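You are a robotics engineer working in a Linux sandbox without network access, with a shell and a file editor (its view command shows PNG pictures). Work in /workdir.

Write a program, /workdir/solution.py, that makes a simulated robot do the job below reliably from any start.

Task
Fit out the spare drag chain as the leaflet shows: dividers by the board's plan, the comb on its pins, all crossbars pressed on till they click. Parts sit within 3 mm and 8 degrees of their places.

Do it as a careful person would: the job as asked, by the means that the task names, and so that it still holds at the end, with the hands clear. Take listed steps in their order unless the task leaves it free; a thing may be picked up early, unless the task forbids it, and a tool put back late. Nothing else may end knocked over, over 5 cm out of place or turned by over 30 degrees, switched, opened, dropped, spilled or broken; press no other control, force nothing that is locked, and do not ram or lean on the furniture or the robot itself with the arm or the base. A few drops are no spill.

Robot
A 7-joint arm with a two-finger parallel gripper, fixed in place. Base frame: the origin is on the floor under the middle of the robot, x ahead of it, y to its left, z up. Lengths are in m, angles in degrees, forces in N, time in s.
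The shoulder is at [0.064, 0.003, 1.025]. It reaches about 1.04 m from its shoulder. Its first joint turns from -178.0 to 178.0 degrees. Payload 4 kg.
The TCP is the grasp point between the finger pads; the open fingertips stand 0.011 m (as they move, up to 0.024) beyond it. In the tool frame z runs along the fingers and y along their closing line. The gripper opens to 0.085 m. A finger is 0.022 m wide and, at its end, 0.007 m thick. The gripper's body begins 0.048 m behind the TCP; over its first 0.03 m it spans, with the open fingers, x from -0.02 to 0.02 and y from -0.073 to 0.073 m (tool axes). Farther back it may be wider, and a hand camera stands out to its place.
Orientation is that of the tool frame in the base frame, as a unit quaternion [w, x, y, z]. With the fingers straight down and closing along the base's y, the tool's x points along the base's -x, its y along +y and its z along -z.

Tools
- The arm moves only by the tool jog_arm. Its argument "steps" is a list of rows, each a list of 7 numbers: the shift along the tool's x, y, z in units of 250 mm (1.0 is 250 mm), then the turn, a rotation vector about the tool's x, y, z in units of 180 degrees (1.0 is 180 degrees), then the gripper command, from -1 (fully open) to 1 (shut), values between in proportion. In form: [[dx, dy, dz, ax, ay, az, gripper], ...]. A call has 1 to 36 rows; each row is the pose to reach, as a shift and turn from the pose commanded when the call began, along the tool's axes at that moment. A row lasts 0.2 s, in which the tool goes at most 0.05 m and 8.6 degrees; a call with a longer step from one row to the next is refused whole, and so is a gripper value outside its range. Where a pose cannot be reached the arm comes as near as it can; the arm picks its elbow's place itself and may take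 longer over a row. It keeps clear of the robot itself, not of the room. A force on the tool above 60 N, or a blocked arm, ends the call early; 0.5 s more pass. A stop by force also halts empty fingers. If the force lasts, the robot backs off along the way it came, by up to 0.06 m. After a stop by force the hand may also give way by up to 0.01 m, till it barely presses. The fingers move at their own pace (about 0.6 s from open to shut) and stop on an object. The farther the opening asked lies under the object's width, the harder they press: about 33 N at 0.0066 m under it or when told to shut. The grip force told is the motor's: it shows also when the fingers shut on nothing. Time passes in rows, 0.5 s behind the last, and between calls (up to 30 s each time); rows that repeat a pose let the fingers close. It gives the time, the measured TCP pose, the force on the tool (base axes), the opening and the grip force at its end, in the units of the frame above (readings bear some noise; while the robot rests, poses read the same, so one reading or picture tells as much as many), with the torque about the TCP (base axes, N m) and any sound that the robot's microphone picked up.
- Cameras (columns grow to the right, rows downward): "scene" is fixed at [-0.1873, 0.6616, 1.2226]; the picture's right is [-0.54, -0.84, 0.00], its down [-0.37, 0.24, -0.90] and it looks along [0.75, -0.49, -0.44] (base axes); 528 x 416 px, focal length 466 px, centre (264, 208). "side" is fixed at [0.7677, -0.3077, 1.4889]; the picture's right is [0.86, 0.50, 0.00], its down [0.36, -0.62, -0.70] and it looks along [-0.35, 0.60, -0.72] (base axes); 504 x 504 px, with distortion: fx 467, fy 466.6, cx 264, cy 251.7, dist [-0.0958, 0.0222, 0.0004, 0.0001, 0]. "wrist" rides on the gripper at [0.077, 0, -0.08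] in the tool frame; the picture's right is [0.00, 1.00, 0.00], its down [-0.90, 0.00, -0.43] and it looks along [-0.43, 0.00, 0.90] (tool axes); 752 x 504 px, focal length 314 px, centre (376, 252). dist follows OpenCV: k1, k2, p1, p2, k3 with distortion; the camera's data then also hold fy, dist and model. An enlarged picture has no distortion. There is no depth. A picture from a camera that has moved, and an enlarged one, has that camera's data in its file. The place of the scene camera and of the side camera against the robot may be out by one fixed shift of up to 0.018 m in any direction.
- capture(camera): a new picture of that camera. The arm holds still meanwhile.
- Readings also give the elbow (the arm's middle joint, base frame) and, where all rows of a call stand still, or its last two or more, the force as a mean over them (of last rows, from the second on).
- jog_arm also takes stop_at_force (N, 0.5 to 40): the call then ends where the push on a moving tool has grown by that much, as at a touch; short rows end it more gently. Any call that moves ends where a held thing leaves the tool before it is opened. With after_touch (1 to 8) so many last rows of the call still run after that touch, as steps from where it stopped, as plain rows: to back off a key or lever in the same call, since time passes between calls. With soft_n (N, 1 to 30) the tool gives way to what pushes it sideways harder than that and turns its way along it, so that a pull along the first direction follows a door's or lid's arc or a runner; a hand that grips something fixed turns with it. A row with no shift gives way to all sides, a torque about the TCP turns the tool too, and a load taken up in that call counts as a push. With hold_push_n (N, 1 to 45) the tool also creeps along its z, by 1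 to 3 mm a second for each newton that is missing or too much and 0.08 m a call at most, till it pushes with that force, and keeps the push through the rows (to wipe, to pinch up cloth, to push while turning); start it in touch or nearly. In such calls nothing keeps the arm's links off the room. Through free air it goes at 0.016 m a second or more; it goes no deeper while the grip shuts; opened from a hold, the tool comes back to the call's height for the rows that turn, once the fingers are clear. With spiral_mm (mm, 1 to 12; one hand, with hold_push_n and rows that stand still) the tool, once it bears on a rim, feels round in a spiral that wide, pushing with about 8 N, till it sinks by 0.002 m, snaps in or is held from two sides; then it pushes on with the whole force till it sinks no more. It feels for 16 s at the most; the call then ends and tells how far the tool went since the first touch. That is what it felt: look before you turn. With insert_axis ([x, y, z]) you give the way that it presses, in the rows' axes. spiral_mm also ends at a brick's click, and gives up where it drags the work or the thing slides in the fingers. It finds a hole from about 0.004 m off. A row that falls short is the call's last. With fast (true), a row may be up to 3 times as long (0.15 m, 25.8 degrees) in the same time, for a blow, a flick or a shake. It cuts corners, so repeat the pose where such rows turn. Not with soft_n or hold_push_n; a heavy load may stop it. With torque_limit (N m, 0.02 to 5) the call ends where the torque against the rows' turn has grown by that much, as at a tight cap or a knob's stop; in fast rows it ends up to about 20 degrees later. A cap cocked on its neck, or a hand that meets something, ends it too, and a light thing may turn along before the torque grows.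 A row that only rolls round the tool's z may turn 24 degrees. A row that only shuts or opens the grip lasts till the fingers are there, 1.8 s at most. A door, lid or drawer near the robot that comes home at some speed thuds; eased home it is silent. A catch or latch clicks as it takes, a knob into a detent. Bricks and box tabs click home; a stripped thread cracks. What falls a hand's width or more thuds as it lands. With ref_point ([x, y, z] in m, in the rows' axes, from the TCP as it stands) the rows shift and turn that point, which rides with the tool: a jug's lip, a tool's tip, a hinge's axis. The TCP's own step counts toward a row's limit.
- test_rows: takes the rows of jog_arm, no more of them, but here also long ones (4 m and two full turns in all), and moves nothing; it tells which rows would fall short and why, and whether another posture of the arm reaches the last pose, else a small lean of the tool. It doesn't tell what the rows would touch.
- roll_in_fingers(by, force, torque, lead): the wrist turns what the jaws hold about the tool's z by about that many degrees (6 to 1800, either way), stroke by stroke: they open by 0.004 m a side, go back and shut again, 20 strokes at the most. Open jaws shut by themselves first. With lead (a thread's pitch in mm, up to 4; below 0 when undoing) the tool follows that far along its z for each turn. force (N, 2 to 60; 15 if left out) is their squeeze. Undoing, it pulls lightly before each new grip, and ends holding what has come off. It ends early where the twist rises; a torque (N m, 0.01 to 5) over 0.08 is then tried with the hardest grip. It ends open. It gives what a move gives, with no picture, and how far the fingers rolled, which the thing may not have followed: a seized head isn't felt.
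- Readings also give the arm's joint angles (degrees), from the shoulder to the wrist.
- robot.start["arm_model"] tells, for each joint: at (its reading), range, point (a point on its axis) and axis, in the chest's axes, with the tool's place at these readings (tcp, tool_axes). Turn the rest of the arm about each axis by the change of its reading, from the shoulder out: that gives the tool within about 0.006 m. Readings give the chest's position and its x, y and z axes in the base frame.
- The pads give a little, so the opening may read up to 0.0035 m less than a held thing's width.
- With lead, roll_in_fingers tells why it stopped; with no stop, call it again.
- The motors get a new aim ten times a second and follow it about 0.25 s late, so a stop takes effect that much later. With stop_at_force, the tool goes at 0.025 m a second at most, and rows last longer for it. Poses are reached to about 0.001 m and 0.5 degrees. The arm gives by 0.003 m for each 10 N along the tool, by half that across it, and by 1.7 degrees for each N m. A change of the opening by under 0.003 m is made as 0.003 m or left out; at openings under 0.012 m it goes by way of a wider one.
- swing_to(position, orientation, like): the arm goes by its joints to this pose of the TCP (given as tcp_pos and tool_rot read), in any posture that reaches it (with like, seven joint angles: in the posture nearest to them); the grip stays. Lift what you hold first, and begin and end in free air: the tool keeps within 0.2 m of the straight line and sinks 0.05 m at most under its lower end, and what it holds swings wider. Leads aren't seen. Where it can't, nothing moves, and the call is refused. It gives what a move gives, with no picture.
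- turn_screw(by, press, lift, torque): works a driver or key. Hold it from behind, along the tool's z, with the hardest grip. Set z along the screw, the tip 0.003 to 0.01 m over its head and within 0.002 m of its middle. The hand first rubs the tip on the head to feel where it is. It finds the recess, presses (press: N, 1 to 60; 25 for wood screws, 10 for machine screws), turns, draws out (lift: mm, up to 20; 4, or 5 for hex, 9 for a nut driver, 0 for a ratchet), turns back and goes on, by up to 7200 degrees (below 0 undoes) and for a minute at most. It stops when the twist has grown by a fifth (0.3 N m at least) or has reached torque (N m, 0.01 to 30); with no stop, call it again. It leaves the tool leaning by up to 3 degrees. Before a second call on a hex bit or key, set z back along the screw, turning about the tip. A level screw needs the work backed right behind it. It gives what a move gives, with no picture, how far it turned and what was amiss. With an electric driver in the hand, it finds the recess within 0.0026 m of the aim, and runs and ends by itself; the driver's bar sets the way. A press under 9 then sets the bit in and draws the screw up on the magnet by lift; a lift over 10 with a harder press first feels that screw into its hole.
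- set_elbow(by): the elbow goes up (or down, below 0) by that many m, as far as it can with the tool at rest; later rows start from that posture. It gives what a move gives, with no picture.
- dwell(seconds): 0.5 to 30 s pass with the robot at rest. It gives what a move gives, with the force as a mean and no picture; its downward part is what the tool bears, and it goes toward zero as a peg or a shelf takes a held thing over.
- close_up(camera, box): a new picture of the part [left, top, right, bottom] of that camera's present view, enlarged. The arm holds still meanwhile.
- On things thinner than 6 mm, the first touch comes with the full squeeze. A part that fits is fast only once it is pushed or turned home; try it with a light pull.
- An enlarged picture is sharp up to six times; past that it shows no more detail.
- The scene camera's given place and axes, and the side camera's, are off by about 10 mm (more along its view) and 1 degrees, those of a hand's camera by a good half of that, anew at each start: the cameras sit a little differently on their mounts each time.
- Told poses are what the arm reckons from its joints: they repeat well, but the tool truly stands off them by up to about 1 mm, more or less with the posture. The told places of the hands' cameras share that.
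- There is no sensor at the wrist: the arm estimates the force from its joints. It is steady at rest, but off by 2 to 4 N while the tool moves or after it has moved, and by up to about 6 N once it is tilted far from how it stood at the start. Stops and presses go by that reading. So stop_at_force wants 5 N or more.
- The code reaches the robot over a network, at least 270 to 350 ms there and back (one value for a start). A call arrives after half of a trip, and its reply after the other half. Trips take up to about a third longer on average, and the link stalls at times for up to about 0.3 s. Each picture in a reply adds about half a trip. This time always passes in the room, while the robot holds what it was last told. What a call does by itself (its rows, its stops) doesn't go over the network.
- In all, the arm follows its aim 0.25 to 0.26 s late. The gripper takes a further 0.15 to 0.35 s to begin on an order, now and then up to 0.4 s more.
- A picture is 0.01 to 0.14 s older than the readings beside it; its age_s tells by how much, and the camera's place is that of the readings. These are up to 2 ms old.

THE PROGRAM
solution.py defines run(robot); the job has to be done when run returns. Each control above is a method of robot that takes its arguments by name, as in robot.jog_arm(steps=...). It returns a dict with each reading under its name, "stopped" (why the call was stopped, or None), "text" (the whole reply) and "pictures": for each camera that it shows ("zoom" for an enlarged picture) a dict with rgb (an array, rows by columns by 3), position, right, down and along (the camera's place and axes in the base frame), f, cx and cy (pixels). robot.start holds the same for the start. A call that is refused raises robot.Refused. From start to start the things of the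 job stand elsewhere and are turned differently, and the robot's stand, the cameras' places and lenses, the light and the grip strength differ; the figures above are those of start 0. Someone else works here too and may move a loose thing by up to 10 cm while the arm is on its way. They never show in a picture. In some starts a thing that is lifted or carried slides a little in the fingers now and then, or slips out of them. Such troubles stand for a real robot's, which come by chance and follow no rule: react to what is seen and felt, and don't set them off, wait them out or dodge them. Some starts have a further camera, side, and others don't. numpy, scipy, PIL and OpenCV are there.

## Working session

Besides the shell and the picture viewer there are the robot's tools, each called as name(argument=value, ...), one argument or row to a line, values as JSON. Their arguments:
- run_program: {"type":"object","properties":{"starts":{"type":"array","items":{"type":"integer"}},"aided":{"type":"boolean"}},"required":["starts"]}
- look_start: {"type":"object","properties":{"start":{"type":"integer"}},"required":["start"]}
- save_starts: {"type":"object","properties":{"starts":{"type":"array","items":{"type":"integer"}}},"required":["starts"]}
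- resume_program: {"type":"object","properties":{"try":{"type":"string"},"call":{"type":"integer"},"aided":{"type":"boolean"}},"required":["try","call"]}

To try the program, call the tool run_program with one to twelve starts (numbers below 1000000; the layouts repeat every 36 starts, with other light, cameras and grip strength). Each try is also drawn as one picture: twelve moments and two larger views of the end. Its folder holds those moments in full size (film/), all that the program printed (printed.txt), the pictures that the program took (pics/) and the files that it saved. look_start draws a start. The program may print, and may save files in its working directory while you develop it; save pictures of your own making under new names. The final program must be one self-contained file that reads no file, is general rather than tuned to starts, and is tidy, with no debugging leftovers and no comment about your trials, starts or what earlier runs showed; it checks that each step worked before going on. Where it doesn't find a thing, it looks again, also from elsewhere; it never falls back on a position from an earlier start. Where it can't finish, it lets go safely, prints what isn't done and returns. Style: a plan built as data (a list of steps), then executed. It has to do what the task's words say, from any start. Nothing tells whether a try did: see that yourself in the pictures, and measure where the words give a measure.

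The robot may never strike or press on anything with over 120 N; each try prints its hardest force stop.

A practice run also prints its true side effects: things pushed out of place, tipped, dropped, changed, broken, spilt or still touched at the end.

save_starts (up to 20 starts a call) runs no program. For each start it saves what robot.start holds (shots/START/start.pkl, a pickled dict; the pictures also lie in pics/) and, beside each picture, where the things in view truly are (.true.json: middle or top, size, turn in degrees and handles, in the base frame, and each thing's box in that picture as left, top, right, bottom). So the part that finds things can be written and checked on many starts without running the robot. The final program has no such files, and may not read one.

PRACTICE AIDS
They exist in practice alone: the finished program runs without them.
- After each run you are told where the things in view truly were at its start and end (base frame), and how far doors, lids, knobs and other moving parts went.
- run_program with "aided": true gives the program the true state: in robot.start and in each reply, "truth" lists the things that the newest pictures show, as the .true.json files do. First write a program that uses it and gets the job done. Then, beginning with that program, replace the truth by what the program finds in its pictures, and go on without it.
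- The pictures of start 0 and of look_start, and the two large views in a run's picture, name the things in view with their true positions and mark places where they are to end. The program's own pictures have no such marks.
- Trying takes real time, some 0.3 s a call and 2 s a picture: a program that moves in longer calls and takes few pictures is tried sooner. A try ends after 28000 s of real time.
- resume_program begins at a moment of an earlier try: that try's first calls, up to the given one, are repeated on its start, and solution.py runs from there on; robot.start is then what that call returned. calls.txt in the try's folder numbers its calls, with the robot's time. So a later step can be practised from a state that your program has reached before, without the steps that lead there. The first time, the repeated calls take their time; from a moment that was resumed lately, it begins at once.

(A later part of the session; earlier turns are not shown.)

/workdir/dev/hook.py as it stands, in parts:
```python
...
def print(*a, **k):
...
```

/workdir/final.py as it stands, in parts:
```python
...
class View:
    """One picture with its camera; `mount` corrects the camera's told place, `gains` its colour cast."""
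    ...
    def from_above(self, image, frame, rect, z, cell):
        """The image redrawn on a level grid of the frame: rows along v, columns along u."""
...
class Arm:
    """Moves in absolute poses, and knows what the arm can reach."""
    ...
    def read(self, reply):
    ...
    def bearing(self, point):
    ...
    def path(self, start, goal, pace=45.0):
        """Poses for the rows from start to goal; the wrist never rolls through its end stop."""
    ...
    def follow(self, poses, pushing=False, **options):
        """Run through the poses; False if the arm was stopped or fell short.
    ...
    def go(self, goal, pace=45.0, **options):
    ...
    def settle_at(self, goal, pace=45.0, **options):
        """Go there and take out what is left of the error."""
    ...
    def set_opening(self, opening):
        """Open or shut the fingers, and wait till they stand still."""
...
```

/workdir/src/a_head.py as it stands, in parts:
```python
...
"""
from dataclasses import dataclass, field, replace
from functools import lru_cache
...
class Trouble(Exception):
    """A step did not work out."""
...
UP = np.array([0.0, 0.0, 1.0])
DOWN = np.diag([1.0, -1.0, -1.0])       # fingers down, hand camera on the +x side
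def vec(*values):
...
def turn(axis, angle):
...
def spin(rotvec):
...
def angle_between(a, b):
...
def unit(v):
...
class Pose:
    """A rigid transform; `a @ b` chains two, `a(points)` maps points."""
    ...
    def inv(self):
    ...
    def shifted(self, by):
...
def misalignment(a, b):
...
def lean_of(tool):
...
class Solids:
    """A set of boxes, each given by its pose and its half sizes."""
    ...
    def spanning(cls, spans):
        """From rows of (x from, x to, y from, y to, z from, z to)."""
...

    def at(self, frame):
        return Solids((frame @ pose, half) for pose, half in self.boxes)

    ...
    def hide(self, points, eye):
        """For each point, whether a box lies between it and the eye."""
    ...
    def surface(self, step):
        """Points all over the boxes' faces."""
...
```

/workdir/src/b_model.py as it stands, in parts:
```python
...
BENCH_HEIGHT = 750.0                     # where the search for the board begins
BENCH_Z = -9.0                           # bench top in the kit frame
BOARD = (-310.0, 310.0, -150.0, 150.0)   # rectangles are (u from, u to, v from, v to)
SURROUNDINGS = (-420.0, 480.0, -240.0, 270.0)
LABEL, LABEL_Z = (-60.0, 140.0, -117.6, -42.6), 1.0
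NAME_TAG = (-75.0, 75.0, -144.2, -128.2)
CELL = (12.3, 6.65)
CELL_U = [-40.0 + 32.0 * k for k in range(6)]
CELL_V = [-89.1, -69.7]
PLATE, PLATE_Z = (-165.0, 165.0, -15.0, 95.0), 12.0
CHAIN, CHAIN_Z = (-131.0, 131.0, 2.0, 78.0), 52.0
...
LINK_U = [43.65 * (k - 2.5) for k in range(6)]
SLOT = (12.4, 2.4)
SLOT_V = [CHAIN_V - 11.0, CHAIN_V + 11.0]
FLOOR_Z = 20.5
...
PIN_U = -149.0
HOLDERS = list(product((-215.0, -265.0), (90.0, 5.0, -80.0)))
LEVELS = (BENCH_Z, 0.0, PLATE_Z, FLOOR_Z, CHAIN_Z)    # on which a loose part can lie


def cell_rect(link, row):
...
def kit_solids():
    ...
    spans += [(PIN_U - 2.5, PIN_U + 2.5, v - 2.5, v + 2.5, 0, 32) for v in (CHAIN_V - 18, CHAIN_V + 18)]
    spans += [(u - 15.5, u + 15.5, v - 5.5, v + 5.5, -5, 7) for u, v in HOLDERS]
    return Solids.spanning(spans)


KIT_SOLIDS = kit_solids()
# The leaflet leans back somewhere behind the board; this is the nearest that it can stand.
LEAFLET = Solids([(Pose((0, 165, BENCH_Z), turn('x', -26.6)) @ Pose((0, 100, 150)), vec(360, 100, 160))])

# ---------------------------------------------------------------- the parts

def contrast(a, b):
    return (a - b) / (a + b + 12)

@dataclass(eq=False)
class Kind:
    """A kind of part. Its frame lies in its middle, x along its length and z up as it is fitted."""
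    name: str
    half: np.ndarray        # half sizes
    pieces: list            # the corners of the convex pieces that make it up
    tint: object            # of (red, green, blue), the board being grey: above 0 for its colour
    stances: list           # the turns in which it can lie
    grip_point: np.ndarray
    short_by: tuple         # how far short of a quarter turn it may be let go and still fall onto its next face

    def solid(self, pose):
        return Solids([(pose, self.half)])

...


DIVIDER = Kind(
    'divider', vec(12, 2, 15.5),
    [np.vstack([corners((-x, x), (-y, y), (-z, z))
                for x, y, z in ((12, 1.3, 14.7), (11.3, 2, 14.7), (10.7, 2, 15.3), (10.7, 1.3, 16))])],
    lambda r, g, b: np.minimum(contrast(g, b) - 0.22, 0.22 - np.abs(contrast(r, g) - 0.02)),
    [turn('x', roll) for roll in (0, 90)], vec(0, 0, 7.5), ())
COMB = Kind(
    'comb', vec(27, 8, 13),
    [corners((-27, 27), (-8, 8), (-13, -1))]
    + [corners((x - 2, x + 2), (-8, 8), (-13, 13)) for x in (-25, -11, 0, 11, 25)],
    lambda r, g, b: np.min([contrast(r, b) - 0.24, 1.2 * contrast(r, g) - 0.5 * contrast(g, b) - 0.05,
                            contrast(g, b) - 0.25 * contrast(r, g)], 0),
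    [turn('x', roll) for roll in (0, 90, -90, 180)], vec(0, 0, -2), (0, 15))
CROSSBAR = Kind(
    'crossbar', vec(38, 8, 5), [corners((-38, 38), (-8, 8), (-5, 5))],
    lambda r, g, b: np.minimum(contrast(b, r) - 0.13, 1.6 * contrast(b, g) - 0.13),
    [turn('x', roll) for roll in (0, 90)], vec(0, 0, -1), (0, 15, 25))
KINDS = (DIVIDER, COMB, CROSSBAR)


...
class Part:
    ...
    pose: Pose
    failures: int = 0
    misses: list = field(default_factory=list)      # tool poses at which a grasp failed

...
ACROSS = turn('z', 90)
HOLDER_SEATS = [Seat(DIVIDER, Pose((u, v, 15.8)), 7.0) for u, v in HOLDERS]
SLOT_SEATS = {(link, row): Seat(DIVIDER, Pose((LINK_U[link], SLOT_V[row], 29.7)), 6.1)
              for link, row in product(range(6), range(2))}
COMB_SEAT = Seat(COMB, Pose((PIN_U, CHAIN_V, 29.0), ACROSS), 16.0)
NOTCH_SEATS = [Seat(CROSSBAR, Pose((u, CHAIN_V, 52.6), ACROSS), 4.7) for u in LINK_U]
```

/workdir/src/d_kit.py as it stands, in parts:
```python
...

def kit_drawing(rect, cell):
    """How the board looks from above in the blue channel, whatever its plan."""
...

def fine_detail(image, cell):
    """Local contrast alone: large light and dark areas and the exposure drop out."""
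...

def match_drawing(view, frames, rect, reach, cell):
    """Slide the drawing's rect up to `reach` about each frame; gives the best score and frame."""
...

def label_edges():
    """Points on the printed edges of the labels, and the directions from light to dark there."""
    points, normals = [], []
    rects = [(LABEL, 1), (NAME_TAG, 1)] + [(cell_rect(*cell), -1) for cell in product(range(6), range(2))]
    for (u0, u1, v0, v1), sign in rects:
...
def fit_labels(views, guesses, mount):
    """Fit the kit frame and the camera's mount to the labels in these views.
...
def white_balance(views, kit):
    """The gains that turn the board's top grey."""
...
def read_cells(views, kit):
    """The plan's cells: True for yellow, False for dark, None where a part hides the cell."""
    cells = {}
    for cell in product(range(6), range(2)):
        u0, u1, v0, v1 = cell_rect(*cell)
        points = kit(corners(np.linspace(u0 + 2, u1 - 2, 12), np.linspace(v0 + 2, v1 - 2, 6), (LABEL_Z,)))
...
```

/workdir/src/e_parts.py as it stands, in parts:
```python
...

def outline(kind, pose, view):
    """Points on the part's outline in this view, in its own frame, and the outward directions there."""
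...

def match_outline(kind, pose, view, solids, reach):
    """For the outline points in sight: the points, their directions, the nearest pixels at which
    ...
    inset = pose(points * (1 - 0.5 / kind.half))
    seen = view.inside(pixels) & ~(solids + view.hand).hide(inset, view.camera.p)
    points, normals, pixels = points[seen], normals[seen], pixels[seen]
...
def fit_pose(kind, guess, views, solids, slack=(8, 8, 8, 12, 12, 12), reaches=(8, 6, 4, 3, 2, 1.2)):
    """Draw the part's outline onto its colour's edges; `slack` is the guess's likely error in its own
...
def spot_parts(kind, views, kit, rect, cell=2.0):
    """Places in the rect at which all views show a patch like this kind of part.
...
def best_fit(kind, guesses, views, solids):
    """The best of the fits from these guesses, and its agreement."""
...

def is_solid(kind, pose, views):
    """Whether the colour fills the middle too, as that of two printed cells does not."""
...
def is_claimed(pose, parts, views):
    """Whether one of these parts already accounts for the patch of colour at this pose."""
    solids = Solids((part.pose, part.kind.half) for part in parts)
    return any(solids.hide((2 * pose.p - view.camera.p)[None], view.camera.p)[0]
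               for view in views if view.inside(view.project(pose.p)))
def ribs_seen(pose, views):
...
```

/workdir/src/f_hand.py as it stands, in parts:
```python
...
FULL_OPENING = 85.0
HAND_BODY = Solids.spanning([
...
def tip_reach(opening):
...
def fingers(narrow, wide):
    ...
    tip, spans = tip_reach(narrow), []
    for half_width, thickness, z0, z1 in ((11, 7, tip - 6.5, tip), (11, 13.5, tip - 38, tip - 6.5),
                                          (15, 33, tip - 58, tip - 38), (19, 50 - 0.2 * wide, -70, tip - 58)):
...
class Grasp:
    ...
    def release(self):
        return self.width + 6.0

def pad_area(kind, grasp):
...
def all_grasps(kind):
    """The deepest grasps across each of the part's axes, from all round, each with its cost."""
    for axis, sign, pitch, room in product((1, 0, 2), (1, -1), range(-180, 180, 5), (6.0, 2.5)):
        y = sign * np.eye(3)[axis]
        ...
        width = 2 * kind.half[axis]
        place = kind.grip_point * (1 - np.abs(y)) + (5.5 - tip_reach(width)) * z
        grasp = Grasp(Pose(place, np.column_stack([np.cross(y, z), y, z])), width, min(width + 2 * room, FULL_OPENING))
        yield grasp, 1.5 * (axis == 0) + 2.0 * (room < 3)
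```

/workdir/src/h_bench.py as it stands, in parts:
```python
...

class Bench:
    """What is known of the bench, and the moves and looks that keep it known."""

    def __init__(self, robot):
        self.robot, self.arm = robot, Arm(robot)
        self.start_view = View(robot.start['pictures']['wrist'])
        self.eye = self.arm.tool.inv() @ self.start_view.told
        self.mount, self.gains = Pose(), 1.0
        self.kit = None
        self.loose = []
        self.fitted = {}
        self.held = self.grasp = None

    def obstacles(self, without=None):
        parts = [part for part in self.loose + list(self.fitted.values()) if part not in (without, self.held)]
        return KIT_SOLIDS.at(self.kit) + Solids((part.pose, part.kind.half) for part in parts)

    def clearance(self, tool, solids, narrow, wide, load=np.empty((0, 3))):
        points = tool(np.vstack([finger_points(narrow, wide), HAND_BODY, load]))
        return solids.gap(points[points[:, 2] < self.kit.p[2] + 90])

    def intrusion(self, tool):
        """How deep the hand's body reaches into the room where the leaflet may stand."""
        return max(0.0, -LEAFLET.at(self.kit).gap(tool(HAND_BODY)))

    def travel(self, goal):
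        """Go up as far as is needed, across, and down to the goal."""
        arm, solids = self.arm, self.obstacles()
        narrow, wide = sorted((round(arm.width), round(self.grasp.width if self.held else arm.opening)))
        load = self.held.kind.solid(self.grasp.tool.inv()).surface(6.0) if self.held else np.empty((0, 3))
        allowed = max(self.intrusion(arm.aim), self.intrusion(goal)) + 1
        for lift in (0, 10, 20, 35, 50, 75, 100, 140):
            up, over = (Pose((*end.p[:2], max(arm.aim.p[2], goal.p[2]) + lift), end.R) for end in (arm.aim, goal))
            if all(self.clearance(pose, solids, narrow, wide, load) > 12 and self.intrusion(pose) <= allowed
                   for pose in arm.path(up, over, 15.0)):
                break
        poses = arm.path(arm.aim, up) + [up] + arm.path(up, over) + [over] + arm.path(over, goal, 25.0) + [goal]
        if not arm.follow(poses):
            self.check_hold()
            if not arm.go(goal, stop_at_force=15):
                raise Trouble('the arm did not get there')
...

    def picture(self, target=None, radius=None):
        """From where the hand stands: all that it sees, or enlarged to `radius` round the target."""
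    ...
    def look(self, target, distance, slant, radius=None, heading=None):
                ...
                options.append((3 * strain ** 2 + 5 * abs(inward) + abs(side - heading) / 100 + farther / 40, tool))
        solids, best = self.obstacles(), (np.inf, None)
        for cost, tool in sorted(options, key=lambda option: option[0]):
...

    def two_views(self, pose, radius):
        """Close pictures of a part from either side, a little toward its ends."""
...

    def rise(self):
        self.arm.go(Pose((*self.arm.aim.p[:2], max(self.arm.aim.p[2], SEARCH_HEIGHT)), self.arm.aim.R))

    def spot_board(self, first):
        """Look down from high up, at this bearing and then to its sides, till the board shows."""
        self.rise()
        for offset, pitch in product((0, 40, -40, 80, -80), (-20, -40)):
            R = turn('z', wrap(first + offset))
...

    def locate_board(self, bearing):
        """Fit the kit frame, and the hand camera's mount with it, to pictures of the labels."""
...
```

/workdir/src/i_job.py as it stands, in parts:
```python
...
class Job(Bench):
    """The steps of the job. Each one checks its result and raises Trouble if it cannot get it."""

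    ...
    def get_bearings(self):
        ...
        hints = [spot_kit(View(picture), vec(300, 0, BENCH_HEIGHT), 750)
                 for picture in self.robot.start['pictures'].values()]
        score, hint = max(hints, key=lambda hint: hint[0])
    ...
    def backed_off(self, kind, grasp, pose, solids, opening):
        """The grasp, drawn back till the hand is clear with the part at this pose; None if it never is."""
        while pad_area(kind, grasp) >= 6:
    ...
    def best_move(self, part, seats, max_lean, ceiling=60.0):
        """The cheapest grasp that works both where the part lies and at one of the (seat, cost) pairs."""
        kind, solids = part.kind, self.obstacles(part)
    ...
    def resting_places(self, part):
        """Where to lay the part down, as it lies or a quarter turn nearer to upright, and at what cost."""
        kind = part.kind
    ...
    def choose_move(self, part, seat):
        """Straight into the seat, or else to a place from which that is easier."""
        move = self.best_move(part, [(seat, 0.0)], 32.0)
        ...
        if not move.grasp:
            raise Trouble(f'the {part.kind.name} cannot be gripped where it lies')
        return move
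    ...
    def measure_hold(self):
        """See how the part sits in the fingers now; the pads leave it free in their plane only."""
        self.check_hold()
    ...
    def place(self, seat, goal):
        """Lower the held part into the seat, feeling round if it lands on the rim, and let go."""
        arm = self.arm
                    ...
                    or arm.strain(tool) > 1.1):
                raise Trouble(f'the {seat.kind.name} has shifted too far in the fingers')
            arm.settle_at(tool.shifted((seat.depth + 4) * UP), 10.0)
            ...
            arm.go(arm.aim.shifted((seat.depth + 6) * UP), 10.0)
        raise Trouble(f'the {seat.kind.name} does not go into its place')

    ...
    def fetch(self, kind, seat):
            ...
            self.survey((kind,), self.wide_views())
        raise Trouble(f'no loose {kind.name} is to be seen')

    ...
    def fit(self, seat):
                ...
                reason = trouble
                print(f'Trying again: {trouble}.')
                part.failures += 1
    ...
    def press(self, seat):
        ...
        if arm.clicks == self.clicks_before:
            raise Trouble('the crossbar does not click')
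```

```bash
cd /workdir && cp -r src /tmp/src_old && python3 - <<'EOF'
def sub(f,a,b):
    s=open(f).read(); assert s.count(a)==1,(f,a,s.count(a)); open(f,'w').write(s.replace(a,b))
def between(f,a,b,new):
    s=open(f).read(); i=s.index(a); j=s.index(b,i) if b else len(s); open(f,'w').write(s[:i]+new+s[j:])

# ---- model
between('src/b_model.py',"# The leaflet leans back","\n\n# ---------------------------------------------------------------- the parts",
'''YELLOWISH = Solids.spanning([(*cell_rect(*cell), 0, LABEL_Z) for cell in CELLS])

# The leaflet is a card that leans back behind the board; its frame lies in its lower edge.
LEAFLET_SLOPE = turn('x', 62)
LEAFLET_ROOM = Solids.spanning([(-225, 225, -5, 315, -150, 15)])
ANY_LEAFLET_ROOM = Solids.spanning([(-380, 380, -5, 315, -200, 0)]).at(Pose((0, 155, BENCH_Z), LEAFLET_SLOPE))

# How things look in the blue channel: a ground shade, then rectangles with theirs.
KIT_PATTERN = (125, [(PLATE, 140), (CHAIN, 45), (LABEL, 200), (NAME_TAG, 180)]
               + [(cell_rect(*cell), 55) for cell in CELLS])
LEAFLET_PATTERN = (200, [((-195, -105, 182, 208), 60), ((-78, -2, 162, 208), 115), ((1, 165, 164, 214), 115),
                         ((-198, -186, 120, 142), 60), ((-98, -86, 120, 142), 60), ((103, 196, 130, 140), 120),
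                         ((-160, -102, 17, 78), 120), ((-95, -10, 50, 78), 120), ((5, 92, 64, 93), 80),
                         ((104, 196, 53, 85), 90)])
''')
sub('src/b_model.py',"CELL = (12.3, 6.65)\n","CELLS = list(product(range(6), range(2)))       # of the plan: (link, near or far slot)\nCELL = (12.3, 6.65)\n")
sub('src/b_model.py',"SLOT = (12.4, 2.4)\n","")
sub('src/b_model.py',"(90.0, 5.0, -80.0)))\n","(90.0, 5.0, -80.0)))\nHOLDER_Z = 7.0\n")
sub('src/b_model.py',"v + 5.5, -5, 7)","v + 5.5, -5, HOLDER_Z)")
sub('src/b_model.py',"    grip_point: np.ndarray\n","    ways: list              # the turns that leave it as it was\n    grip_z: float           # the height at which it is gripped\n")
sub('src/b_model.py',"DIVIDER = Kind(","HALF_TURN, FLIP = Pose(R=turn('z', 180)), Pose(R=turn('x', 180))\nDIVIDER = Kind(")
sub('src/b_model.py',"vec(0, 0, 7.5), ())","[Pose(), HALF_TURN, FLIP, FLIP @ HALF_TURN], 0.0, ())")
sub('src/b_model.py',"vec(0, 0, -2), (0, 15))","[Pose(), HALF_TURN], -2.0, (0, 15))")
sub('src/b_model.py',"vec(0, 0, -1), (0, 15, 25))\nKINDS = (DIVIDER, COMB, CROSSBAR)\n","[Pose(), HALF_TURN], -1.0, (0, 15, 25))\n")
sub('src/b_model.py',"    failures: int = 0\n","    stray: bool = False     # whether it has been dropped or moved\n    failures: int = 0\n")
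between('src/b_model.py',"HOLDER_SEATS =","COMB_SEAT","""HOLDER_SEATS = [Seat(DIVIDER, Pose((u, v, 15.8)), HOLDER_Z) for u, v in HOLDERS]
SLOT_SEATS = {(link, row): Seat(DIVIDER, Pose((LINK_U[link], SLOT_V[row], 29.7)), 6.1) for link, row in CELLS}
""")
sub('src/a_head.py',"    def at(self, frame):","""    def grown(self, by):
        return Solids((pose, half + by) for pose, half in self.boxes)

    def at(self, frame):""")

# ---- kit
between('src/d_kit.py',"def kit_drawing","def fine_detail",'''def draw_pattern(pattern, rect, cell):
    """The rect of a pattern as a picture with pixels of this size."""
    ground, patches = pattern
    u, v = np.meshgrid(*((np.arange(4 * len(np.arange(low, high, cell))) - 1.5) * cell / 4 + low
                         for low, high in (rect[:2], rect[2:])))
    drawing = np.full(u.shape, ground, np.float32)
    for (u0, u1, v0, v1), shade in patches:
        drawing[(u >= u0) & (u < u1) & (v >= v0) & (v < v1)] = shade
    return cv2.resize(drawing, None, fx=0.25, fy=0.25, interpolation=cv2.INTER_AREA)


''')
between('src/d_kit.py',"def match_drawing","def label_edges",'''def match_pattern(view, pattern, rect, frames, reach, cell):
    """Slide the pattern's rect by up to `reach` (u, v) about each frame; gives the best score and frame."""
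    reach = cell * np.round(np.array(reach) / cell)
    wide = np.array(rect) + np.repeat(reach, 2) * (-1, 1, -1, 1)
    drawing = fine_detail(draw_pattern(pattern, rect, cell), cell)
    blue = cv2.GaussianBlur(view.rgb[..., 2], (0, 0), 0.8)
    best = (-1.0, frames[0])
    for frame in frames:
        drawn, seen = view.from_above(blue, frame, wide, LABEL_Z, cell)
        drawn[~seen] = blue.mean()
        grain = np.indices(drawn.shape).sum(0) % 2 * 0.2        # keeps blank areas from scoring
        scores = cv2.matchTemplate(fine_detail(drawn, cell) + grain.astype(np.float32), drawing, cv2.TM_CCOEFF_NORMED)
        _, score, _, at = cv2.minMaxLoc(scores)
        if score > best[0]:
            best = (score, frame @ Pose((*(np.array(at) * cell - reach), 0)))
    return best


def spot_kit(view, near, reach):
    """Search a picture for the board at any turn; gives the score and the rough kit frame."""
    rect = (-90, 155, -150, 30)
    frames = [Pose(near, turn('z', yaw)) for yaw in range(0, 360, 5)]
    _, frame = match_pattern(view, KIT_PATTERN, rect, frames, (reach, reach), 5.0)
    frames = [frame @ Pose(R=turn('z', yaw)) for yaw in range(-4, 5)]
    return match_pattern(view, KIT_PATTERN, rect, frames, (12, 12), 2.5)


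def spot_leaflet(view, kit):
    """Search a picture for the leaflet behind the board; gives the score and its frame."""
    frames = [kit @ Pose((0, v, BENCH_Z), turn('z', yaw) @ LEAFLET_SLOPE)
              for v, yaw in product(range(150, 360, 5), range(-30, 31, 3))]
    return match_pattern(view, LEAFLET_PATTERN, (-208, 208, 8, 228), frames, (200, 0), 4.0)


''')
sub('src/d_kit.py',"-1) for cell in product(range(6), range(2))]","-1) for cell in CELLS]")
sub('src/d_kit.py',"    for cell in product(range(6), range(2)):\n","    for cell in CELLS:\n")
open('src/d_kit.py','a').write('''

def marked_cells(cells):
    """The cells that take a divider, or None if hidden ones leave that open: there is one for each holder."""
    yellow = [cell for cell in CELLS if cells[cell]]
    possible = [cell for cell in CELLS if cells[cell] is None or cells[cell]]
    if len(yellow) in (len(HOLDERS), len(possible)):
        return yellow
    return possible if len(possible) == len(HOLDERS) else None
''')

# ---- parts
sub('src/e_parts.py',"def outline(kind",'''@dataclass
class Clutter:
    """What spoils a part's outline: solids in front of it, and things of its own colour anywhere in line."""
    solids: Solids
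    twins: Solids

    def spoil(self, points, view):
        eye = view.camera.p
        return (self.solids + view.hand).hide(points, eye) | self.twins.hide(3 * points - 2 * eye, eye)


def outline(kind''')
s=open('src/e_parts.py').read()
s=s.replace("~(solids + view.hand).hide(inset, view.camera.p)","~clutter.spoil(inset, view)")
i=s.index('def match_outline'); j=s.index('def is_solid')
s=s[:i]+s[i:j].replace('solids','clutter')+s[j:]
open('src/e_parts.py','w').write(s)

# ---- hand
sub('src/f_hand.py',"(11, 7, tip - 6.5, tip), (11, 13.5, tip - 38, tip - 6.5)","(11, 7, tip - 6.5, tip), (11, 13.5, tip - 38, tip - 6.5)")
sub('src/f_hand.py',"return self.width + 6.0","return min(self.width + 9.0, self.opening)")
sub('src/f_hand.py',"(6.0, 2.5)):","(8.0, 4.5, 2.5)):")
sub('src/f_hand.py',"kind.grip_point * (1 - np.abs(y))","kind.grip_z * (axis != 2) * UP")
sub('src/f_hand.py',"1.5 * (axis == 0) + 2.0 * (room < 3)","(1.5, 0.0, 1.0 + 6.0 * (kind is DIVIDER))[axis] + 8.0 / room - 1.0")

# ---- bench
between('src/h_bench.py',"class Bench:","    def picture(",'''class Bench:
    """What is known of the bench, and the moves and looks that keep it known."""

    def __init__(self, robot):
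        self.robot, self.arm = robot, Arm(robot)
        self.start_view = View(robot.start['pictures']['wrist'])
        self.eye = self.arm.tool.inv() @ self.start_view.told
        self.mount, self.gains = Pose(), 1.0
        self.kit = self.leaflet = None
        self.loose = []
        self.fitted = {}
        self.held = self.grasp = None

    def others(self, part, kind=None):
        """The parts that lie on the bench or sit in the chain, apart from this one."""
        return [other for other in self.loose + list(self.fitted.values())
                if other not in (part, self.held) and kind in (None, other.kind)]

    def obstacles(self, part=None):
        return KIT_SOLIDS.at(self.kit) + solids_of(self.others(part))

    def clutter(self, part):
        twins = solids_of(self.others(part, part.kind))
        if part.kind is DIVIDER:
            twins += YELLOWISH.at(self.kit)
        return Clutter(self.obstacles(part), twins.grown(1.5))

    def clearance(self, tool, solids, narrow, wide, load=np.empty((0, 3))):
        """How far the hand, with its fingers between these openings, stays from the solids and the leaflet."""
        points = tool(np.vstack([finger_points(narrow, wide), HAND_BODY, load]))
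        leaflet = LEAFLET_ROOM.at(self.leaflet) if self.leaflet else ANY_LEAFLET_ROOM.at(self.kit)
        return min(solids.gap(points[points[:, 2] < self.kit.p[2] + 100]), leaflet.gap(points))

    def move(self, goal, pace, **options):
        arrived = self.arm.go(goal, pace, **options)
        self.check_hold()
        return arrived

    def travel(self, goal):
        """Go up as far as is needed, across, and down to the goal."""
        arm, solids = self.arm, self.obstacles()
        narrow, wide = sorted((round(arm.width), round(self.grasp.width if self.held else arm.opening)))
        load = self.held.kind.solid(self.grasp.tool.inv()).surface(6.0) if self.held else np.empty((0, 3))
        best = (-np.inf, None, None)
        for lift, back in product((0, 10, 20, 35, 50, 75, 100, 140), (0, 40)):
            up, over = (Pose((*end.p[:2], max(arm.aim.p[2], goal.p[2]) + lift) - back * self.kit.R[:, 1], end.R)
                        for end in (arm.aim, goal))
            if lift >= back:
                gap = min(self.clearance(pose, solids, narrow, wide, load) for pose in arm.path(up, over, 15.0))
                best = max(best, (min(gap, 12.0), up, over), key=lambda way: way[0])
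                if gap >= 12:
                    break
        _, up, over = best
        poses = arm.path(arm.aim, up) + [up] + arm.path(up, over) + [over] + arm.path(over, goal, 25.0) + [goal]
        arrived = arm.follow(poses)
        self.check_hold()
        if not arrived and not self.move(goal, 25.0, stop_at_force=12):
            raise Trouble('the arm did not get there')

    def check_hold(self):
        """Notice if the held part has gone; it will be looked for under the hand."""
        if self.held and self.arm.width < min(0.5 * self.grasp.width, 2 * self.held.kind.half.min() - 2):
            part, self.held = self.held, None
            pose = self.arm.tool @ self.grasp.tool.inv()
            part.pose, part.stray = Pose((*pose.p[:2], self.kit.p[2] + PLATE_Z), pose.R), True
            raise Trouble(f'a {part.kind.name} slipped out of the fingers')

''')
between('src/h_bench.py',"        solids, best = self.obstacles(), (np.inf, None)","    def two_views",'''        solids = self.obstacles()
        for _, tool in sorted(options, key=lambda option: option[0]):
            if self.clearance(tool, solids, 0, FULL_OPENING) > 15:
                self.travel(tool)
                return self.picture(target, radius) if radius else self.picture()
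        raise Trouble('there is no place to look from')

''')
between('src/h_bench.py',"    def rise(self):","    def spot_board",'''    def rise(self, height):
        self.arm.go(Pose((*self.arm.aim.p[:2], max(self.arm.aim.p[2], height)), self.arm.aim.R), 25.0)

''')
sub('src/h_bench.py',"        self.rise()\n","        self.rise(SEARCH_HEIGHT)\n")
between('src/h_bench.py',"    def locate_board",None,'''    def label_views(self):
        """Pictures of the plan from four sides, and the kit frame as each of them shows it."""
        views, frames = [], []
        outward = turn('z', self.arm.bearing(self.kit.p))[:, 0]
        for u, heading, slant in ((-30, 0, -0.1), (40, 75, 0.1), (110, 0, 0.3), (40, -75, -0.3)):
            views.append(self.look(self.kit((u, -85, 0)), 240.0, slant * outward, 140.0, heading))
            turns = [self.kit @ Pose(R=turn('z', yaw)) for yaw in range(-2, 3)]
            frames.append(match_pattern(views[-1], KIT_PATTERN, (-70, 150, -150, -35), turns, (25, 25), 1.0)[1])
        return views, frames

    def wide_views(self):
        return [self.look(self.kit((u, v, 0)), 380.0, np.zeros(3), heading=0) for u, v in SURVEY_TARGETS]

    def locate_board(self, bearing):
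        """Fit the kit frame, and the hand camera's mount with it, to pictures of the labels.

        Gives the close and the wide pictures."""
        for _ in range(3):
            self.kit = self.spot_board(bearing)
            close, frames = self.label_views()
            kit, mount, shares = fit_labels(close, frames, self.mount)
            if np.median(shares) > 0.5:
                self.kit, self.mount = kit, mount
                wide = self.wide_views()
                self.kit, self.mount, _ = fit_labels(close + wide, [kit] * len(close + wide), mount)
                self.gains = white_balance(wide, self.kit)
                for view in close + wide:
                    view.gains = self.gains
                return close, wide
        raise Trouble("the board's labels cannot be made out")

    def locate_leaflet(self):
        """Until it is found, the hand keeps out of all the room in which it may stand."""
        for u in (0, 120, -120):
            view = self.look(self.kit((u, 280, 100)), 420.0, -0.6 * self.kit.R[:, 1], heading=0)
            score, leaflet = spot_leaflet(view, self.kit)
            if score > 0.45:
                self.leaflet = leaflet
                break

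    def follow_board(self):
        """See whether the board has moved; if so find it again, and move what it carries with it."""
        before = self.kit
        view = self.look(before((40, -85, 0)), 240.0, np.zeros(3), 140.0)
        kit, _, shares = fit_labels([view], [before], self.mount)
        if shares[0] < 0.4 or np.linalg.norm((kit.p - before.p)[:2]) > 1.5 or misalignment(kit, before) > 0.6:
            self.locate_board(self.arm.bearing(before.p))
            for part in self.others(None):
                if Solids.spanning([(*BOARD, 0, 100)]).at(before).gap(part.pose.p[None]) < 0:
                    part.pose = self.kit @ before.inv() @ part.pose

    def survey(self, kind, views, stray=False):
        """Add the parts of this kind that the views show to the loose ones, unless they are known."""
        for guesses in spot_parts(kind, views, self.kit, SURROUNDINGS):
            part, known = Part(kind, guesses[0], stray), self.others(None, kind)
            if not is_claimed(part.pose, known, views):
                part.pose, merit = best_fit(kind, guesses, views, self.clutter(part))
                if merit > 0.5 and is_solid(kind, part.pose, views) and not is_claimed(part.pose, known, views):
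                    self.loose.append(part)

    def inspect(self, part):
        """Measure a loose part's pose from close by; False if it is not there."""
        kind, others = part.kind, self.others(part, part.kind)
        margin = 70 if part.stray else 22
        for _ in range(4):
            views = self.two_views(part.pose, kind.half[0] + margin)
            u, v, _ = self.kit.inv()(part.pose.p)
            places = spot_parts(kind, views, self.kit, (u - 100, u + 100, v - 100, v + 100))
            guesses = [part.pose] + next((place for place in places if not is_claimed(place[0], others, views)), [])
            pose, merit = best_fit(kind, guesses, views, self.clutter(part))
            if merit < 0.4 or not is_solid(kind, pose, views):
                return False
            shift, part.pose = np.linalg.norm(pose.p - part.pose.p), pose
            if shift < 15 and merit > 0.6 and margin == 22:
                if kind is CROSSBAR:
                    self.find_ribs(part, views)
                return True
            margin = 22
        return False

    def find_ribs(self, bar, views):
        """Turn a crossbar's frame so that z points out of its ribbed face."""
        for side in (1, -1, 0):
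            for pose in (bar.pose, bar.pose @ FLIP):
                ribs = ribs_seen(pose, views)
                if ribs is not None:
                    bar.pose = pose if ribs > 3 else pose @ FLIP
                    return
            if side:
                face = unit(np.cross(bar.pose.R[:, 0], UP))
                toward_robot = np.sign(face @ (self.arm.shoulder - bar.pose.p))
                views = [self.look(bar.pose.p, 190.0, 0.8 * side * toward_robot * face, 55.0)]
''')
sub('src/b_model.py',"@dataclass(eq=False)\nclass Seat:",'''def solids_of(parts):
    return Solids((part.pose, part.kind.half) for part in parts)


@dataclass(eq=False)
class Seat:''')
sub('src/e_parts.py',"    solids = Solids((part.pose, part.kind.half) for part in parts)\n    return any(solids.hide(","    return any(solids_of(parts).hide(")
EOF
cat > src/i_planner.py <<'EOF'


# ---------------------------------------------------------------- choosing a move

MAX_LEAN = 62.0             # of the hand when it turns a part over
SEATING_LEAN = 32.0         # of the hand over the chain
RELAY_COST, TURN_COST = 3.0, 12.0
FREE_PATCHES = ((-125, -85), (215, -80), (225, 10), (235, 90), (260, -90), (-125, -110), (40, -85))


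@dataclass
class Move:
    """A part is gripped at `start` and brought to `goal` in the seat; both poses are in the base frame."""
    cost: float
    grasp: Grasp = None
    start: Pose = None
    seat: Seat = None
    goal: Pose = None


class Planner(Bench):
    """Weighs grasps and places by the hand's lean, the arm's strain and the firmness of the grip."""

    def effort(self, tool):
        strain = self.arm.strain(tool)
        return (lean_of(tool) / 25) ** 2 + 3 * strain ** 2 if strain < 1 else np.inf

    def backed_off(self, kind, grasp, pose, solids, opening):
        """The grasp, drawn back till the hand is clear with the part at this pose; None if it never is."""
        while pad_area(kind, grasp) >= 6:
            gap = self.clearance(pose @ grasp.tool, solids, grasp.width, opening)
            if gap > 1.2:
                return grasp
            grasp = replace(grasp, tool=grasp.tool @ Pose((0, 0, -np.clip(1.4 - gap, 0.5, 2.0))))
        return None

    def once_gripped(self, part):
        """The part's pose, except that the fingers will stand a divider upright that leans in a slot."""
        if part.kind is DIVIDER:
            for seat, way in product(HOLDER_SEATS + list(SLOT_SEATS.values()), DIVIDER.ways):
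                pose = self.kit @ seat.pose @ way
                if np.linalg.norm(pose.p - part.pose.p) < 5 and 3 < misalignment(pose, part.pose) < 18:
                    return pose
        return part.pose

    def best_move(self, part, seats, max_lean, ceiling=70.0):
        """The cheapest grasp that works both where the part lies and at one of the (seat, cost) pairs."""
        kind, start, solids = part.kind, self.once_gripped(part), self.obstacles(part)
        goals = [(seat, self.kit @ seat.pose @ way, cost) for seat, cost in seats for way in kind.ways]
        grasps = [(cost + self.effort(start @ grasp.tool), grasp)
                  for grasp, cost in all_grasps(kind) if lean_of(start @ grasp.tool) < MAX_LEAN]
        best = Move(ceiling)
        for cost, grasp in sorted(grasps, key=lambda option: option[0]):
            tool = start @ grasp.tool
            cost += 6 * sum(np.linalg.norm(tool.p - miss.p) < 15 and misalignment(tool, miss) < 20
                            for miss in part.misses)
            grasp = cost < best.cost and self.backed_off(kind, grasp, start, solids, grasp.opening)
            if not grasp:
                continue
            least = cost + 100 / pad_area(kind, grasp)
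            for seat, goal, extra in goals:
                if least + extra < best.cost and -goal.R[2] @ grasp.tool.R[:, 2] > np.cos(np.radians(max_lean)):
                    effort = self.effort(goal @ grasp.tool)
                    final = (least + extra + effort < best.cost
                             and self.backed_off(kind, grasp, goal, solids, grasp.release))
                    if final and cost + extra + effort + 100 / pad_area(kind, final) < best.cost:
                        best = Move(cost + extra + effort + 100 / pad_area(kind, final), final, start, seat, goal)
        return best

    def free_patches(self, part):
        """The two patches of the board that have the most room for the part."""
        solids, reach = solids_of(self.others(part)), part.kind.half[0] + 8
        ring = np.array([turn('z', angle) @ vec(radius, 0, 5)
                         for angle, radius in product(range(0, 360, 20), (0, reach / 2, reach))])
        return sorted(FREE_PATCHES, key=lambda patch: -min(solids.gap(self.kit(ring + (*patch, 0))), 20))[:2]

    def free_holders(self, part):
        solids = solids_of(self.others(part))
        return [seat for seat in HOLDER_SEATS if solids.gap(self.kit((*seat.pose.p[:2], 5))[None]) > 20]

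    def turning_effort(self, seat):
        """What it will take to pick a part up from this seat for a quarter turn toward upright."""
        pose, efforts = self.kit @ seat.pose, []
        for sign, lean in product((1, -1), (-45, 45)):
            y, z = sign * pose.R[:, 0], spin(lean * pose.R[:, 0]) @ -UP
            if seat.kind is DIVIDER or z @ pose.R[:, 2] < 0 or pose.R[2, 2] < -0.7:
                efforts.append(self.effort(Pose(pose.p, np.column_stack([np.cross(y, z), y, z]))))
        return min(efforts)

    def places_for_divider(self, part):
        """A divider is stood in a holder. One that lies flat is first laid on top of a holder,
        where slanting fingers have room to reach its edges."""
        places = []
        for holder in self.free_holders(part):
            top = Seat(DIVIDER, Pose((*holder.pose.p[:2], HOLDER_Z + DIVIDER.half[1]), ACROSS @ turn('x', 90)))
            places += [(holder, RELAY_COST), (top, RELAY_COST + TURN_COST + self.turning_effort(top))]
        return places

    def resting_places(self, part):
        """Where to lay the part down, as it lies or a quarter turn nearer to upright, and at what cost."""
        kind, places = part.kind, []
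        if kind is DIVIDER:
            return self.places_for_divider(part)
        roll = 90 * round(angle_between(part.pose.R[:, 2], UP) / 90)
        ends = [(roll, 0)] + [(roll - 90, short) for short in kind.short_by if roll]
        for patch, (end, short), yaw in product(self.free_patches(part), ends, range(0, 360, 30)):
            seat, settled = (Seat(kind, Pose((*patch, kind.height(R)), R))
                             for R in (turn('z', yaw) @ turn('x', angle) for angle in (end + short, end)))
            ahead = end and end / 90 * TURN_COST + self.turning_effort(settled)
            places.append((seat, RELAY_COST + short / 12 + ahead))
        return places

    def choose_move(self, part, seat):
        """Straight into the seat, or else to a place from which that is easier."""
        move = self.best_move(part, [(seat, 0.0)], SEATING_LEAN)
        if move.cost > 2 * RELAY_COST or part.kind is DIVIDER and move.grasp.width > 2 * DIVIDER.half[1]:
            detour = self.best_move(part, self.resting_places(part), MAX_LEAN, move.cost + 2 * RELAY_COST)
            move = detour if detour.grasp and (detour.cost < move.cost or part.kind is DIVIDER) else move
        if not move.grasp:
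            raise Trouble(f'the {part.kind.name} cannot be gripped where it lies')
        return move
EOF
git -C /workdir status >/dev/null 2>&1; rm src/i_job.py; cat > src/j_job.py <<'EOF'


# ---------------------------------------------------------------- handling the parts

MAX_MOVES = 12              # for one seat
MAX_PRESS = 34.0            # N
FEEL_ROUND = ((0, 0), (0, 1.8), (0, -1.8), (1.8, 0), (-1.8, 0), (0, 3.6), (0, -3.6))


def way_out(tool):
    """Upward, in the plane of the pads."""
    return unit(UP - tool.R[2, 1] * tool.R[:, 1])


class Job(Planner):
    """The steps of the job. Each one checks its result and raises Trouble if it cannot get it."""

    def __init__(self, robot):
        super().__init__(robot)
        self.clicks_at_pick = 0

    # -- single moves

    def pick(self, part, move):
        arm, kind, grasp = self.arm, part.kind, move.grasp
        tool, height = move.start @ grasp.tool, 2 * kind.height(part.pose.R)
        above = tool.shifted((height + 22) * way_out(tool))
        arm.opening = grasp.opening
        self.travel(above)
        view = self.picture(part.pose.p, kind.half[0] + 15)
        pose, merit = fit_pose(kind, part.pose, [view], self.clutter(part), (1, 1, 0.3, 0.5, 0.5, 1), (2.5, 1.5))
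        if merit < 0.45:
            raise Trouble(f'the {kind.name} is no longer where it was')
        shift = (pose.p - part.pose.p) * (1, 1, 0)
        tool = tool.shifted(shift)
        arm.settle_at(tool.shifted((height + 3) * way_out(tool)), 15.0)
        if height < 6:
            tool = tool.shifted(-1.2 * UP)          # the tips must reach right down beside a flat divider
        arm.go(tool, 5.0, stop_at_force=9)
        reached = np.linalg.norm(arm.tool.p - tool.p) < 2.5
        if reached:
            arm.set_opening(0.0)
        if not reached or not max(2.0, grasp.width - 3.6) < arm.width < grasp.width + 2.5:
            arm.set_opening(grasp.opening)
            arm.go(above, 15.0)
            part.misses.append(tool)
            raise Trouble(f'the fingers did not get hold of the {kind.name}')
        self.held, self.grasp = part, replace(grasp, tool=move.start.shifted(shift).inv() @ tool)
        self.clicks_at_pick = arm.clicks
        self.move(arm.aim.shifted(22 * UP), 8.0)

    def measure_hold(self):
        """See how the part sits in the fingers now; the pads leave it free in their plane only."""
        part, believed = self.held, self.arm.tool @ self.grasp.tool.inv()
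        view = self.picture(believed.p, part.kind.half[0] + 14)
        clutter, pinched = self.clutter(part), np.abs(self.grasp.tool.R[:, 1])
        slack = np.concatenate([3.0 - 2.5 * pinched, 0.5 + 4.0 * pinched])
        pose, merit = fit_pose(part.kind, believed, [view], clutter, slack / 4, (3, 2, 1.2, 1.0))
        slid = fit_pose(part.kind, believed, [view], clutter, slack, (8, 5, 3, 2, 1.2, 1.0))
        if slid[1] > merit + 0.1:
            pose, merit = slid
        if abs(self.arm.width - self.grasp.width) > 4:
            raise Trouble(f'the {part.kind.name} has turned in the fingers')
        if merit > 0.5:
            self.grasp = replace(self.grasp, tool=pose.inv() @ self.arm.tool)

    def release(self):
        arm, part = self.arm, self.held
        arm.follow([arm.tool])
        part.pose, self.held = arm.tool @ self.grasp.tool.inv(), None
        arm.set_opening(self.grasp.release)
        arm.go(arm.aim.shifted(40 * way_out(arm.tool)), 12.0)

    def place(self, seat, goal):
        """Lower the held part into the seat, feeling round if it lands on the rim, and let go."""
        arm = self.arm
        self.travel((goal @ self.grasp.tool).shifted((seat.depth + 14) * UP))
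        for offset in FEEL_ROUND:
            self.measure_hold()
            tool = (goal @ self.grasp.tool).shifted(self.kit.R @ vec(*offset, 0))
            gap = self.clearance(tool, self.obstacles(), self.grasp.width, self.grasp.width)
            if gap < -1.5 or arm.strain(tool) > 1.1:
                raise Trouble(f'the {seat.kind.name} has shifted too far in the fingers')
            arm.settle_at(tool.shifted((seat.depth + 4) * UP), 10.0)
            self.check_hold()
            self.move(tool.shifted(-3.5 * UP), 2.0, pushing=True, stop_at_force=9)
            if arm.tool.p[2] - tool.p[2] < 3.0 or not seat.depth:
                return self.release()
            self.move(tool.shifted((seat.depth + 14) * UP), 10.0)
        raise Trouble(f'the {seat.kind.name} does not go into its place')

    def set_down(self):
        """Lay whatever is held gently on a free patch of the board."""
        arm, part = self.arm, self.held
        if part:
            with suppress(Trouble):
                self.move(arm.aim.shifted(25 * UP), 10.0)
                pose = arm.tool @ self.grasp.tool.inv()
                rest = self.kit((*self.free_patches(part)[0], part.kind.height(pose.R)))
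                tool = arm.tool.shifted(rest - pose.p)
                self.travel(tool.shifted(25 * UP))
                self.move(tool.shifted(-6 * UP), 4.0, pushing=True, stop_at_force=8)
            if self.held:
                self.release()
            part.stray = True

    def fetch(self, seat):
        """The loose part that is to go into the seat, freshly measured; strays are cleared first."""
        kind, place = seat.kind, self.kit(seat.pose.p)
        for _ in range(4):
            part = min((part for part in self.loose if part.kind is kind), default=None, key=lambda part: (
                part.failures // 2, not part.stray, np.linalg.norm(part.pose.p - place)))
            if part and self.inspect(part):
                return part
            if part:
                self.loose.remove(part)
            self.follow_board()
            self.survey(kind, self.wide_views(), stray=True)
        raise Trouble(f'no loose {kind.name} is to be seen')

    def sits_in(self, part, seat):
        """A divider that leans by a few degrees goes on tipping, so it is held to a closer limit."""
        goal = self.kit @ seat.pose
        angle = min(misalignment(part.pose, goal @ way) for way in part.kind.ways)
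        return np.linalg.norm(part.pose.p - goal.p) < 2.5 and angle < (4.0 if part.kind is DIVIDER else 6.5)

    def confirm(self, seat):
        """Look at the part in this seat; unless it sits right, it counts as loose again."""
        part, goal = self.fitted[seat], self.kit @ seat.pose
        views = self.two_views(goal, part.kind.half[0] + 15)
        part.pose, merit = fit_pose(part.kind, goal, views, self.clutter(part), (3, 3, 3, 5, 5, 5), (4, 3, 2, 1.2))
        if merit < 0.5 or not self.sits_in(part, seat):
            part.stray = True
            self.loose.append(self.fitted.pop(seat))
        return seat in self.fitted

    def bring(self, part, seat):
        """Make one move with the part toward the seat."""
        if not self.sits_in(part, seat):
            move = self.choose_move(part, seat)
            self.pick(part, move)
            self.place(move.seat, move.goal)
            if move.seat is not seat:
                return
        self.loose.remove(part)
        self.fitted[seat] = part

    def press_on(self, bar):
        """Push a crossbar down with the shut fingertips, harder step by step; gives whether it clicked."""
        arm = self.arm
        top = bar.pose.p + (CROSSBAR.half[2] + tip_reach(0)) * UP
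        tools = [Pose(top, self.kit.R @ turn('z', yaw) @ DOWN) for yaw in (0, 90, 180, 270)]
        tool = min((tool for tool in tools if self.clearance(tool, Solids([]), 0, 0) > 0), default=tools[3],
                   key=lambda tool: self.effort(tool) + abs(arm.heading(tool) - arm.heading(arm.aim)) / 200)
        arm.opening = 0.0
        self.travel(tool.shifted(15 * UP))
        arm.settle_at(tool.shifted(4 * UP), 10.0)
        at_rest = arm.force[2]
        for depth in np.arange(8.0, 27.0, 2.5):
            if arm.clicks > self.clicks_at_pick or arm.force[2] - at_rest > MAX_PRESS:
                break
            arm.go(tool.shifted(-depth * UP), 3.0, pushing=True)
        arm.go(tool.shifted(25 * UP), 8.0)
        return arm.clicks > self.clicks_at_pick

    # -- the steps

    def get_bearings(self):
        """Find the board, the leaflet and the parts; gives the cells of the plan that take a divider."""
        hints = [spot_kit(View(picture), vec(300, 0, BENCH_HEIGHT), 750)
                 for picture in self.robot.start['pictures'].values()]
        score, hint = max(hints, key=lambda hint: hint[0])
        close, wide = self.locate_board(self.arm.bearing(hint((40, -80, 0)) if score > 0.5 else self.arm.tool.p))
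        self.loose = [Part(DIVIDER, self.kit @ seat.pose) for seat in HOLDER_SEATS]
        for kind in (COMB, CROSSBAR):
            self.survey(kind, wide)
        self.locate_leaflet()
        for _ in range(4):
            cells = read_cells(close, self.kit)
            if marked_cells(cells):
                return marked_cells(cells)
            self.uncover([cell for cell in CELLS if cells[cell] is None])
            close, _ = self.label_views()
        raise Trouble("the board's plan cannot be read")

    def uncover(self, cells):
        """Lay aside the part that hides these cells of the plan."""
        points = self.kit([(CELL_U[link], CELL_V[row], 0) for link, row in cells] or [(0, 0, 0)])
        part = min(self.loose, key=lambda part: solids_of([part]).gap(points))
        if cells and solids_of([part]).gap(points) < 10 and self.inspect(part):
            move = self.best_move(part, self.resting_places(part), MAX_LEAN)
            if move.grasp:
                with suppress(Trouble):
                    self.pick(part, move)
                    self.place(move.seat, move.goal)
                self.set_down()

    def fit(self, seat):
        """See to it that a part sits right in the seat."""
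        reason = f'the {seat.kind.name} will not sit right'
        for _ in range(MAX_MOVES):
            if seat in self.fitted and self.confirm(seat):
                return
            part = self.fetch(seat)
            try:
                self.bring(part, seat)
            except Trouble as trouble:
                reason = trouble
                print(f'Trying again: {trouble}.')
                part.failures += 1
                self.set_down()
                self.follow_board()
        if not (seat in self.fitted and self.confirm(seat)):
            raise Trouble(reason)

    def press(self, seat):
        """Press the crossbar in this seat till it clicks; if it will not, lay it in afresh."""
        for _ in range(3):
            bar = self.fitted[seat]
            if self.press_on(bar):
                return
            print('Trying again: the crossbar did not click.')
            self.follow_board()
            self.loose.append(self.fitted.pop(seat))
            bar.stray = True
            with suppress(Trouble):
                if self.inspect(bar):
                    move = self.choose_move(bar, seat)
                    self.pick(bar, move)
                    self.place(move.seat, move.goal)
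            self.set_down()
            self.fit(seat)
        raise Trouble('the crossbar does not click')

    def check(self, seat):
        if not self.confirm(seat):
            raise Trouble(f'a {seat.kind.name} is no longer in its place')

    def finish(self):
        """Leave the hand empty, open and well above the work."""
        self.set_down()
        self.arm.opening = FULL_OPENING
        self.rise(self.kit.p[2] + 180 if self.kit else SEARCH_HEIGHT)
EOF
cat > src/z_run.py <<'EOF'


# ---------------------------------------------------------------- the plan

@dataclass
class Step:
    text: str
    action: object
    seat: Seat


def make_plan(cells):
    """The leaflet's steps, in its order, for the cells that the board's plan marks."""
    dividers = {(link, row): f"divider in link {link + 1}, {('near', 'far')[row]} slot" for link, row in cells}
    plan = [Step(text, Job.fit, SLOT_SEATS[cell]) for cell, text in dividers.items()]
    plan.append(Step('comb on its pins', Job.fit, COMB_SEAT))
    for link, seat in enumerate(NOTCH_SEATS):
        plan += [Step(f'{text}, checked before it is covered', Job.fit, SLOT_SEATS[cell])
                 for cell, text in dividers.items() if cell[0] == link]
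        plan.append(Step(f'crossbar laid on link {link + 1}', Job.fit, seat))
        plan.append(Step(f'crossbar of link {link + 1} pressed till it clicks', Job.press, seat))
        plan.append(Step(f'crossbar of link {link + 1} checked', Job.check, seat))
    plan.append(Step('comb checked', Job.fit, COMB_SEAT))
    return plan


def run(robot):
    job, plan = Job(robot), None
    try:
        plan = make_plan(job.get_bearings())
        while plan:
            plan[0].action(job, plan[0].seat)
            plan.pop(0)
        print('The drag chain is fitted out.')
    except (Trouble, robot.Refused) as trouble:
        print(f'Stopped: {trouble}. Not done:', '; '.join(step.text for step in plan) if plan else 'everything')
    job.finish()
EOF
sed -i 's/^from dataclasses import/from contextlib import suppress\nfrom dataclasses import/' src/a_head.py; sh build.sh final; python3 -c "import solution"; pip list 2>/dev/null | grep -i "flake\|lint\|ruff"
```

```text
(no output)
```

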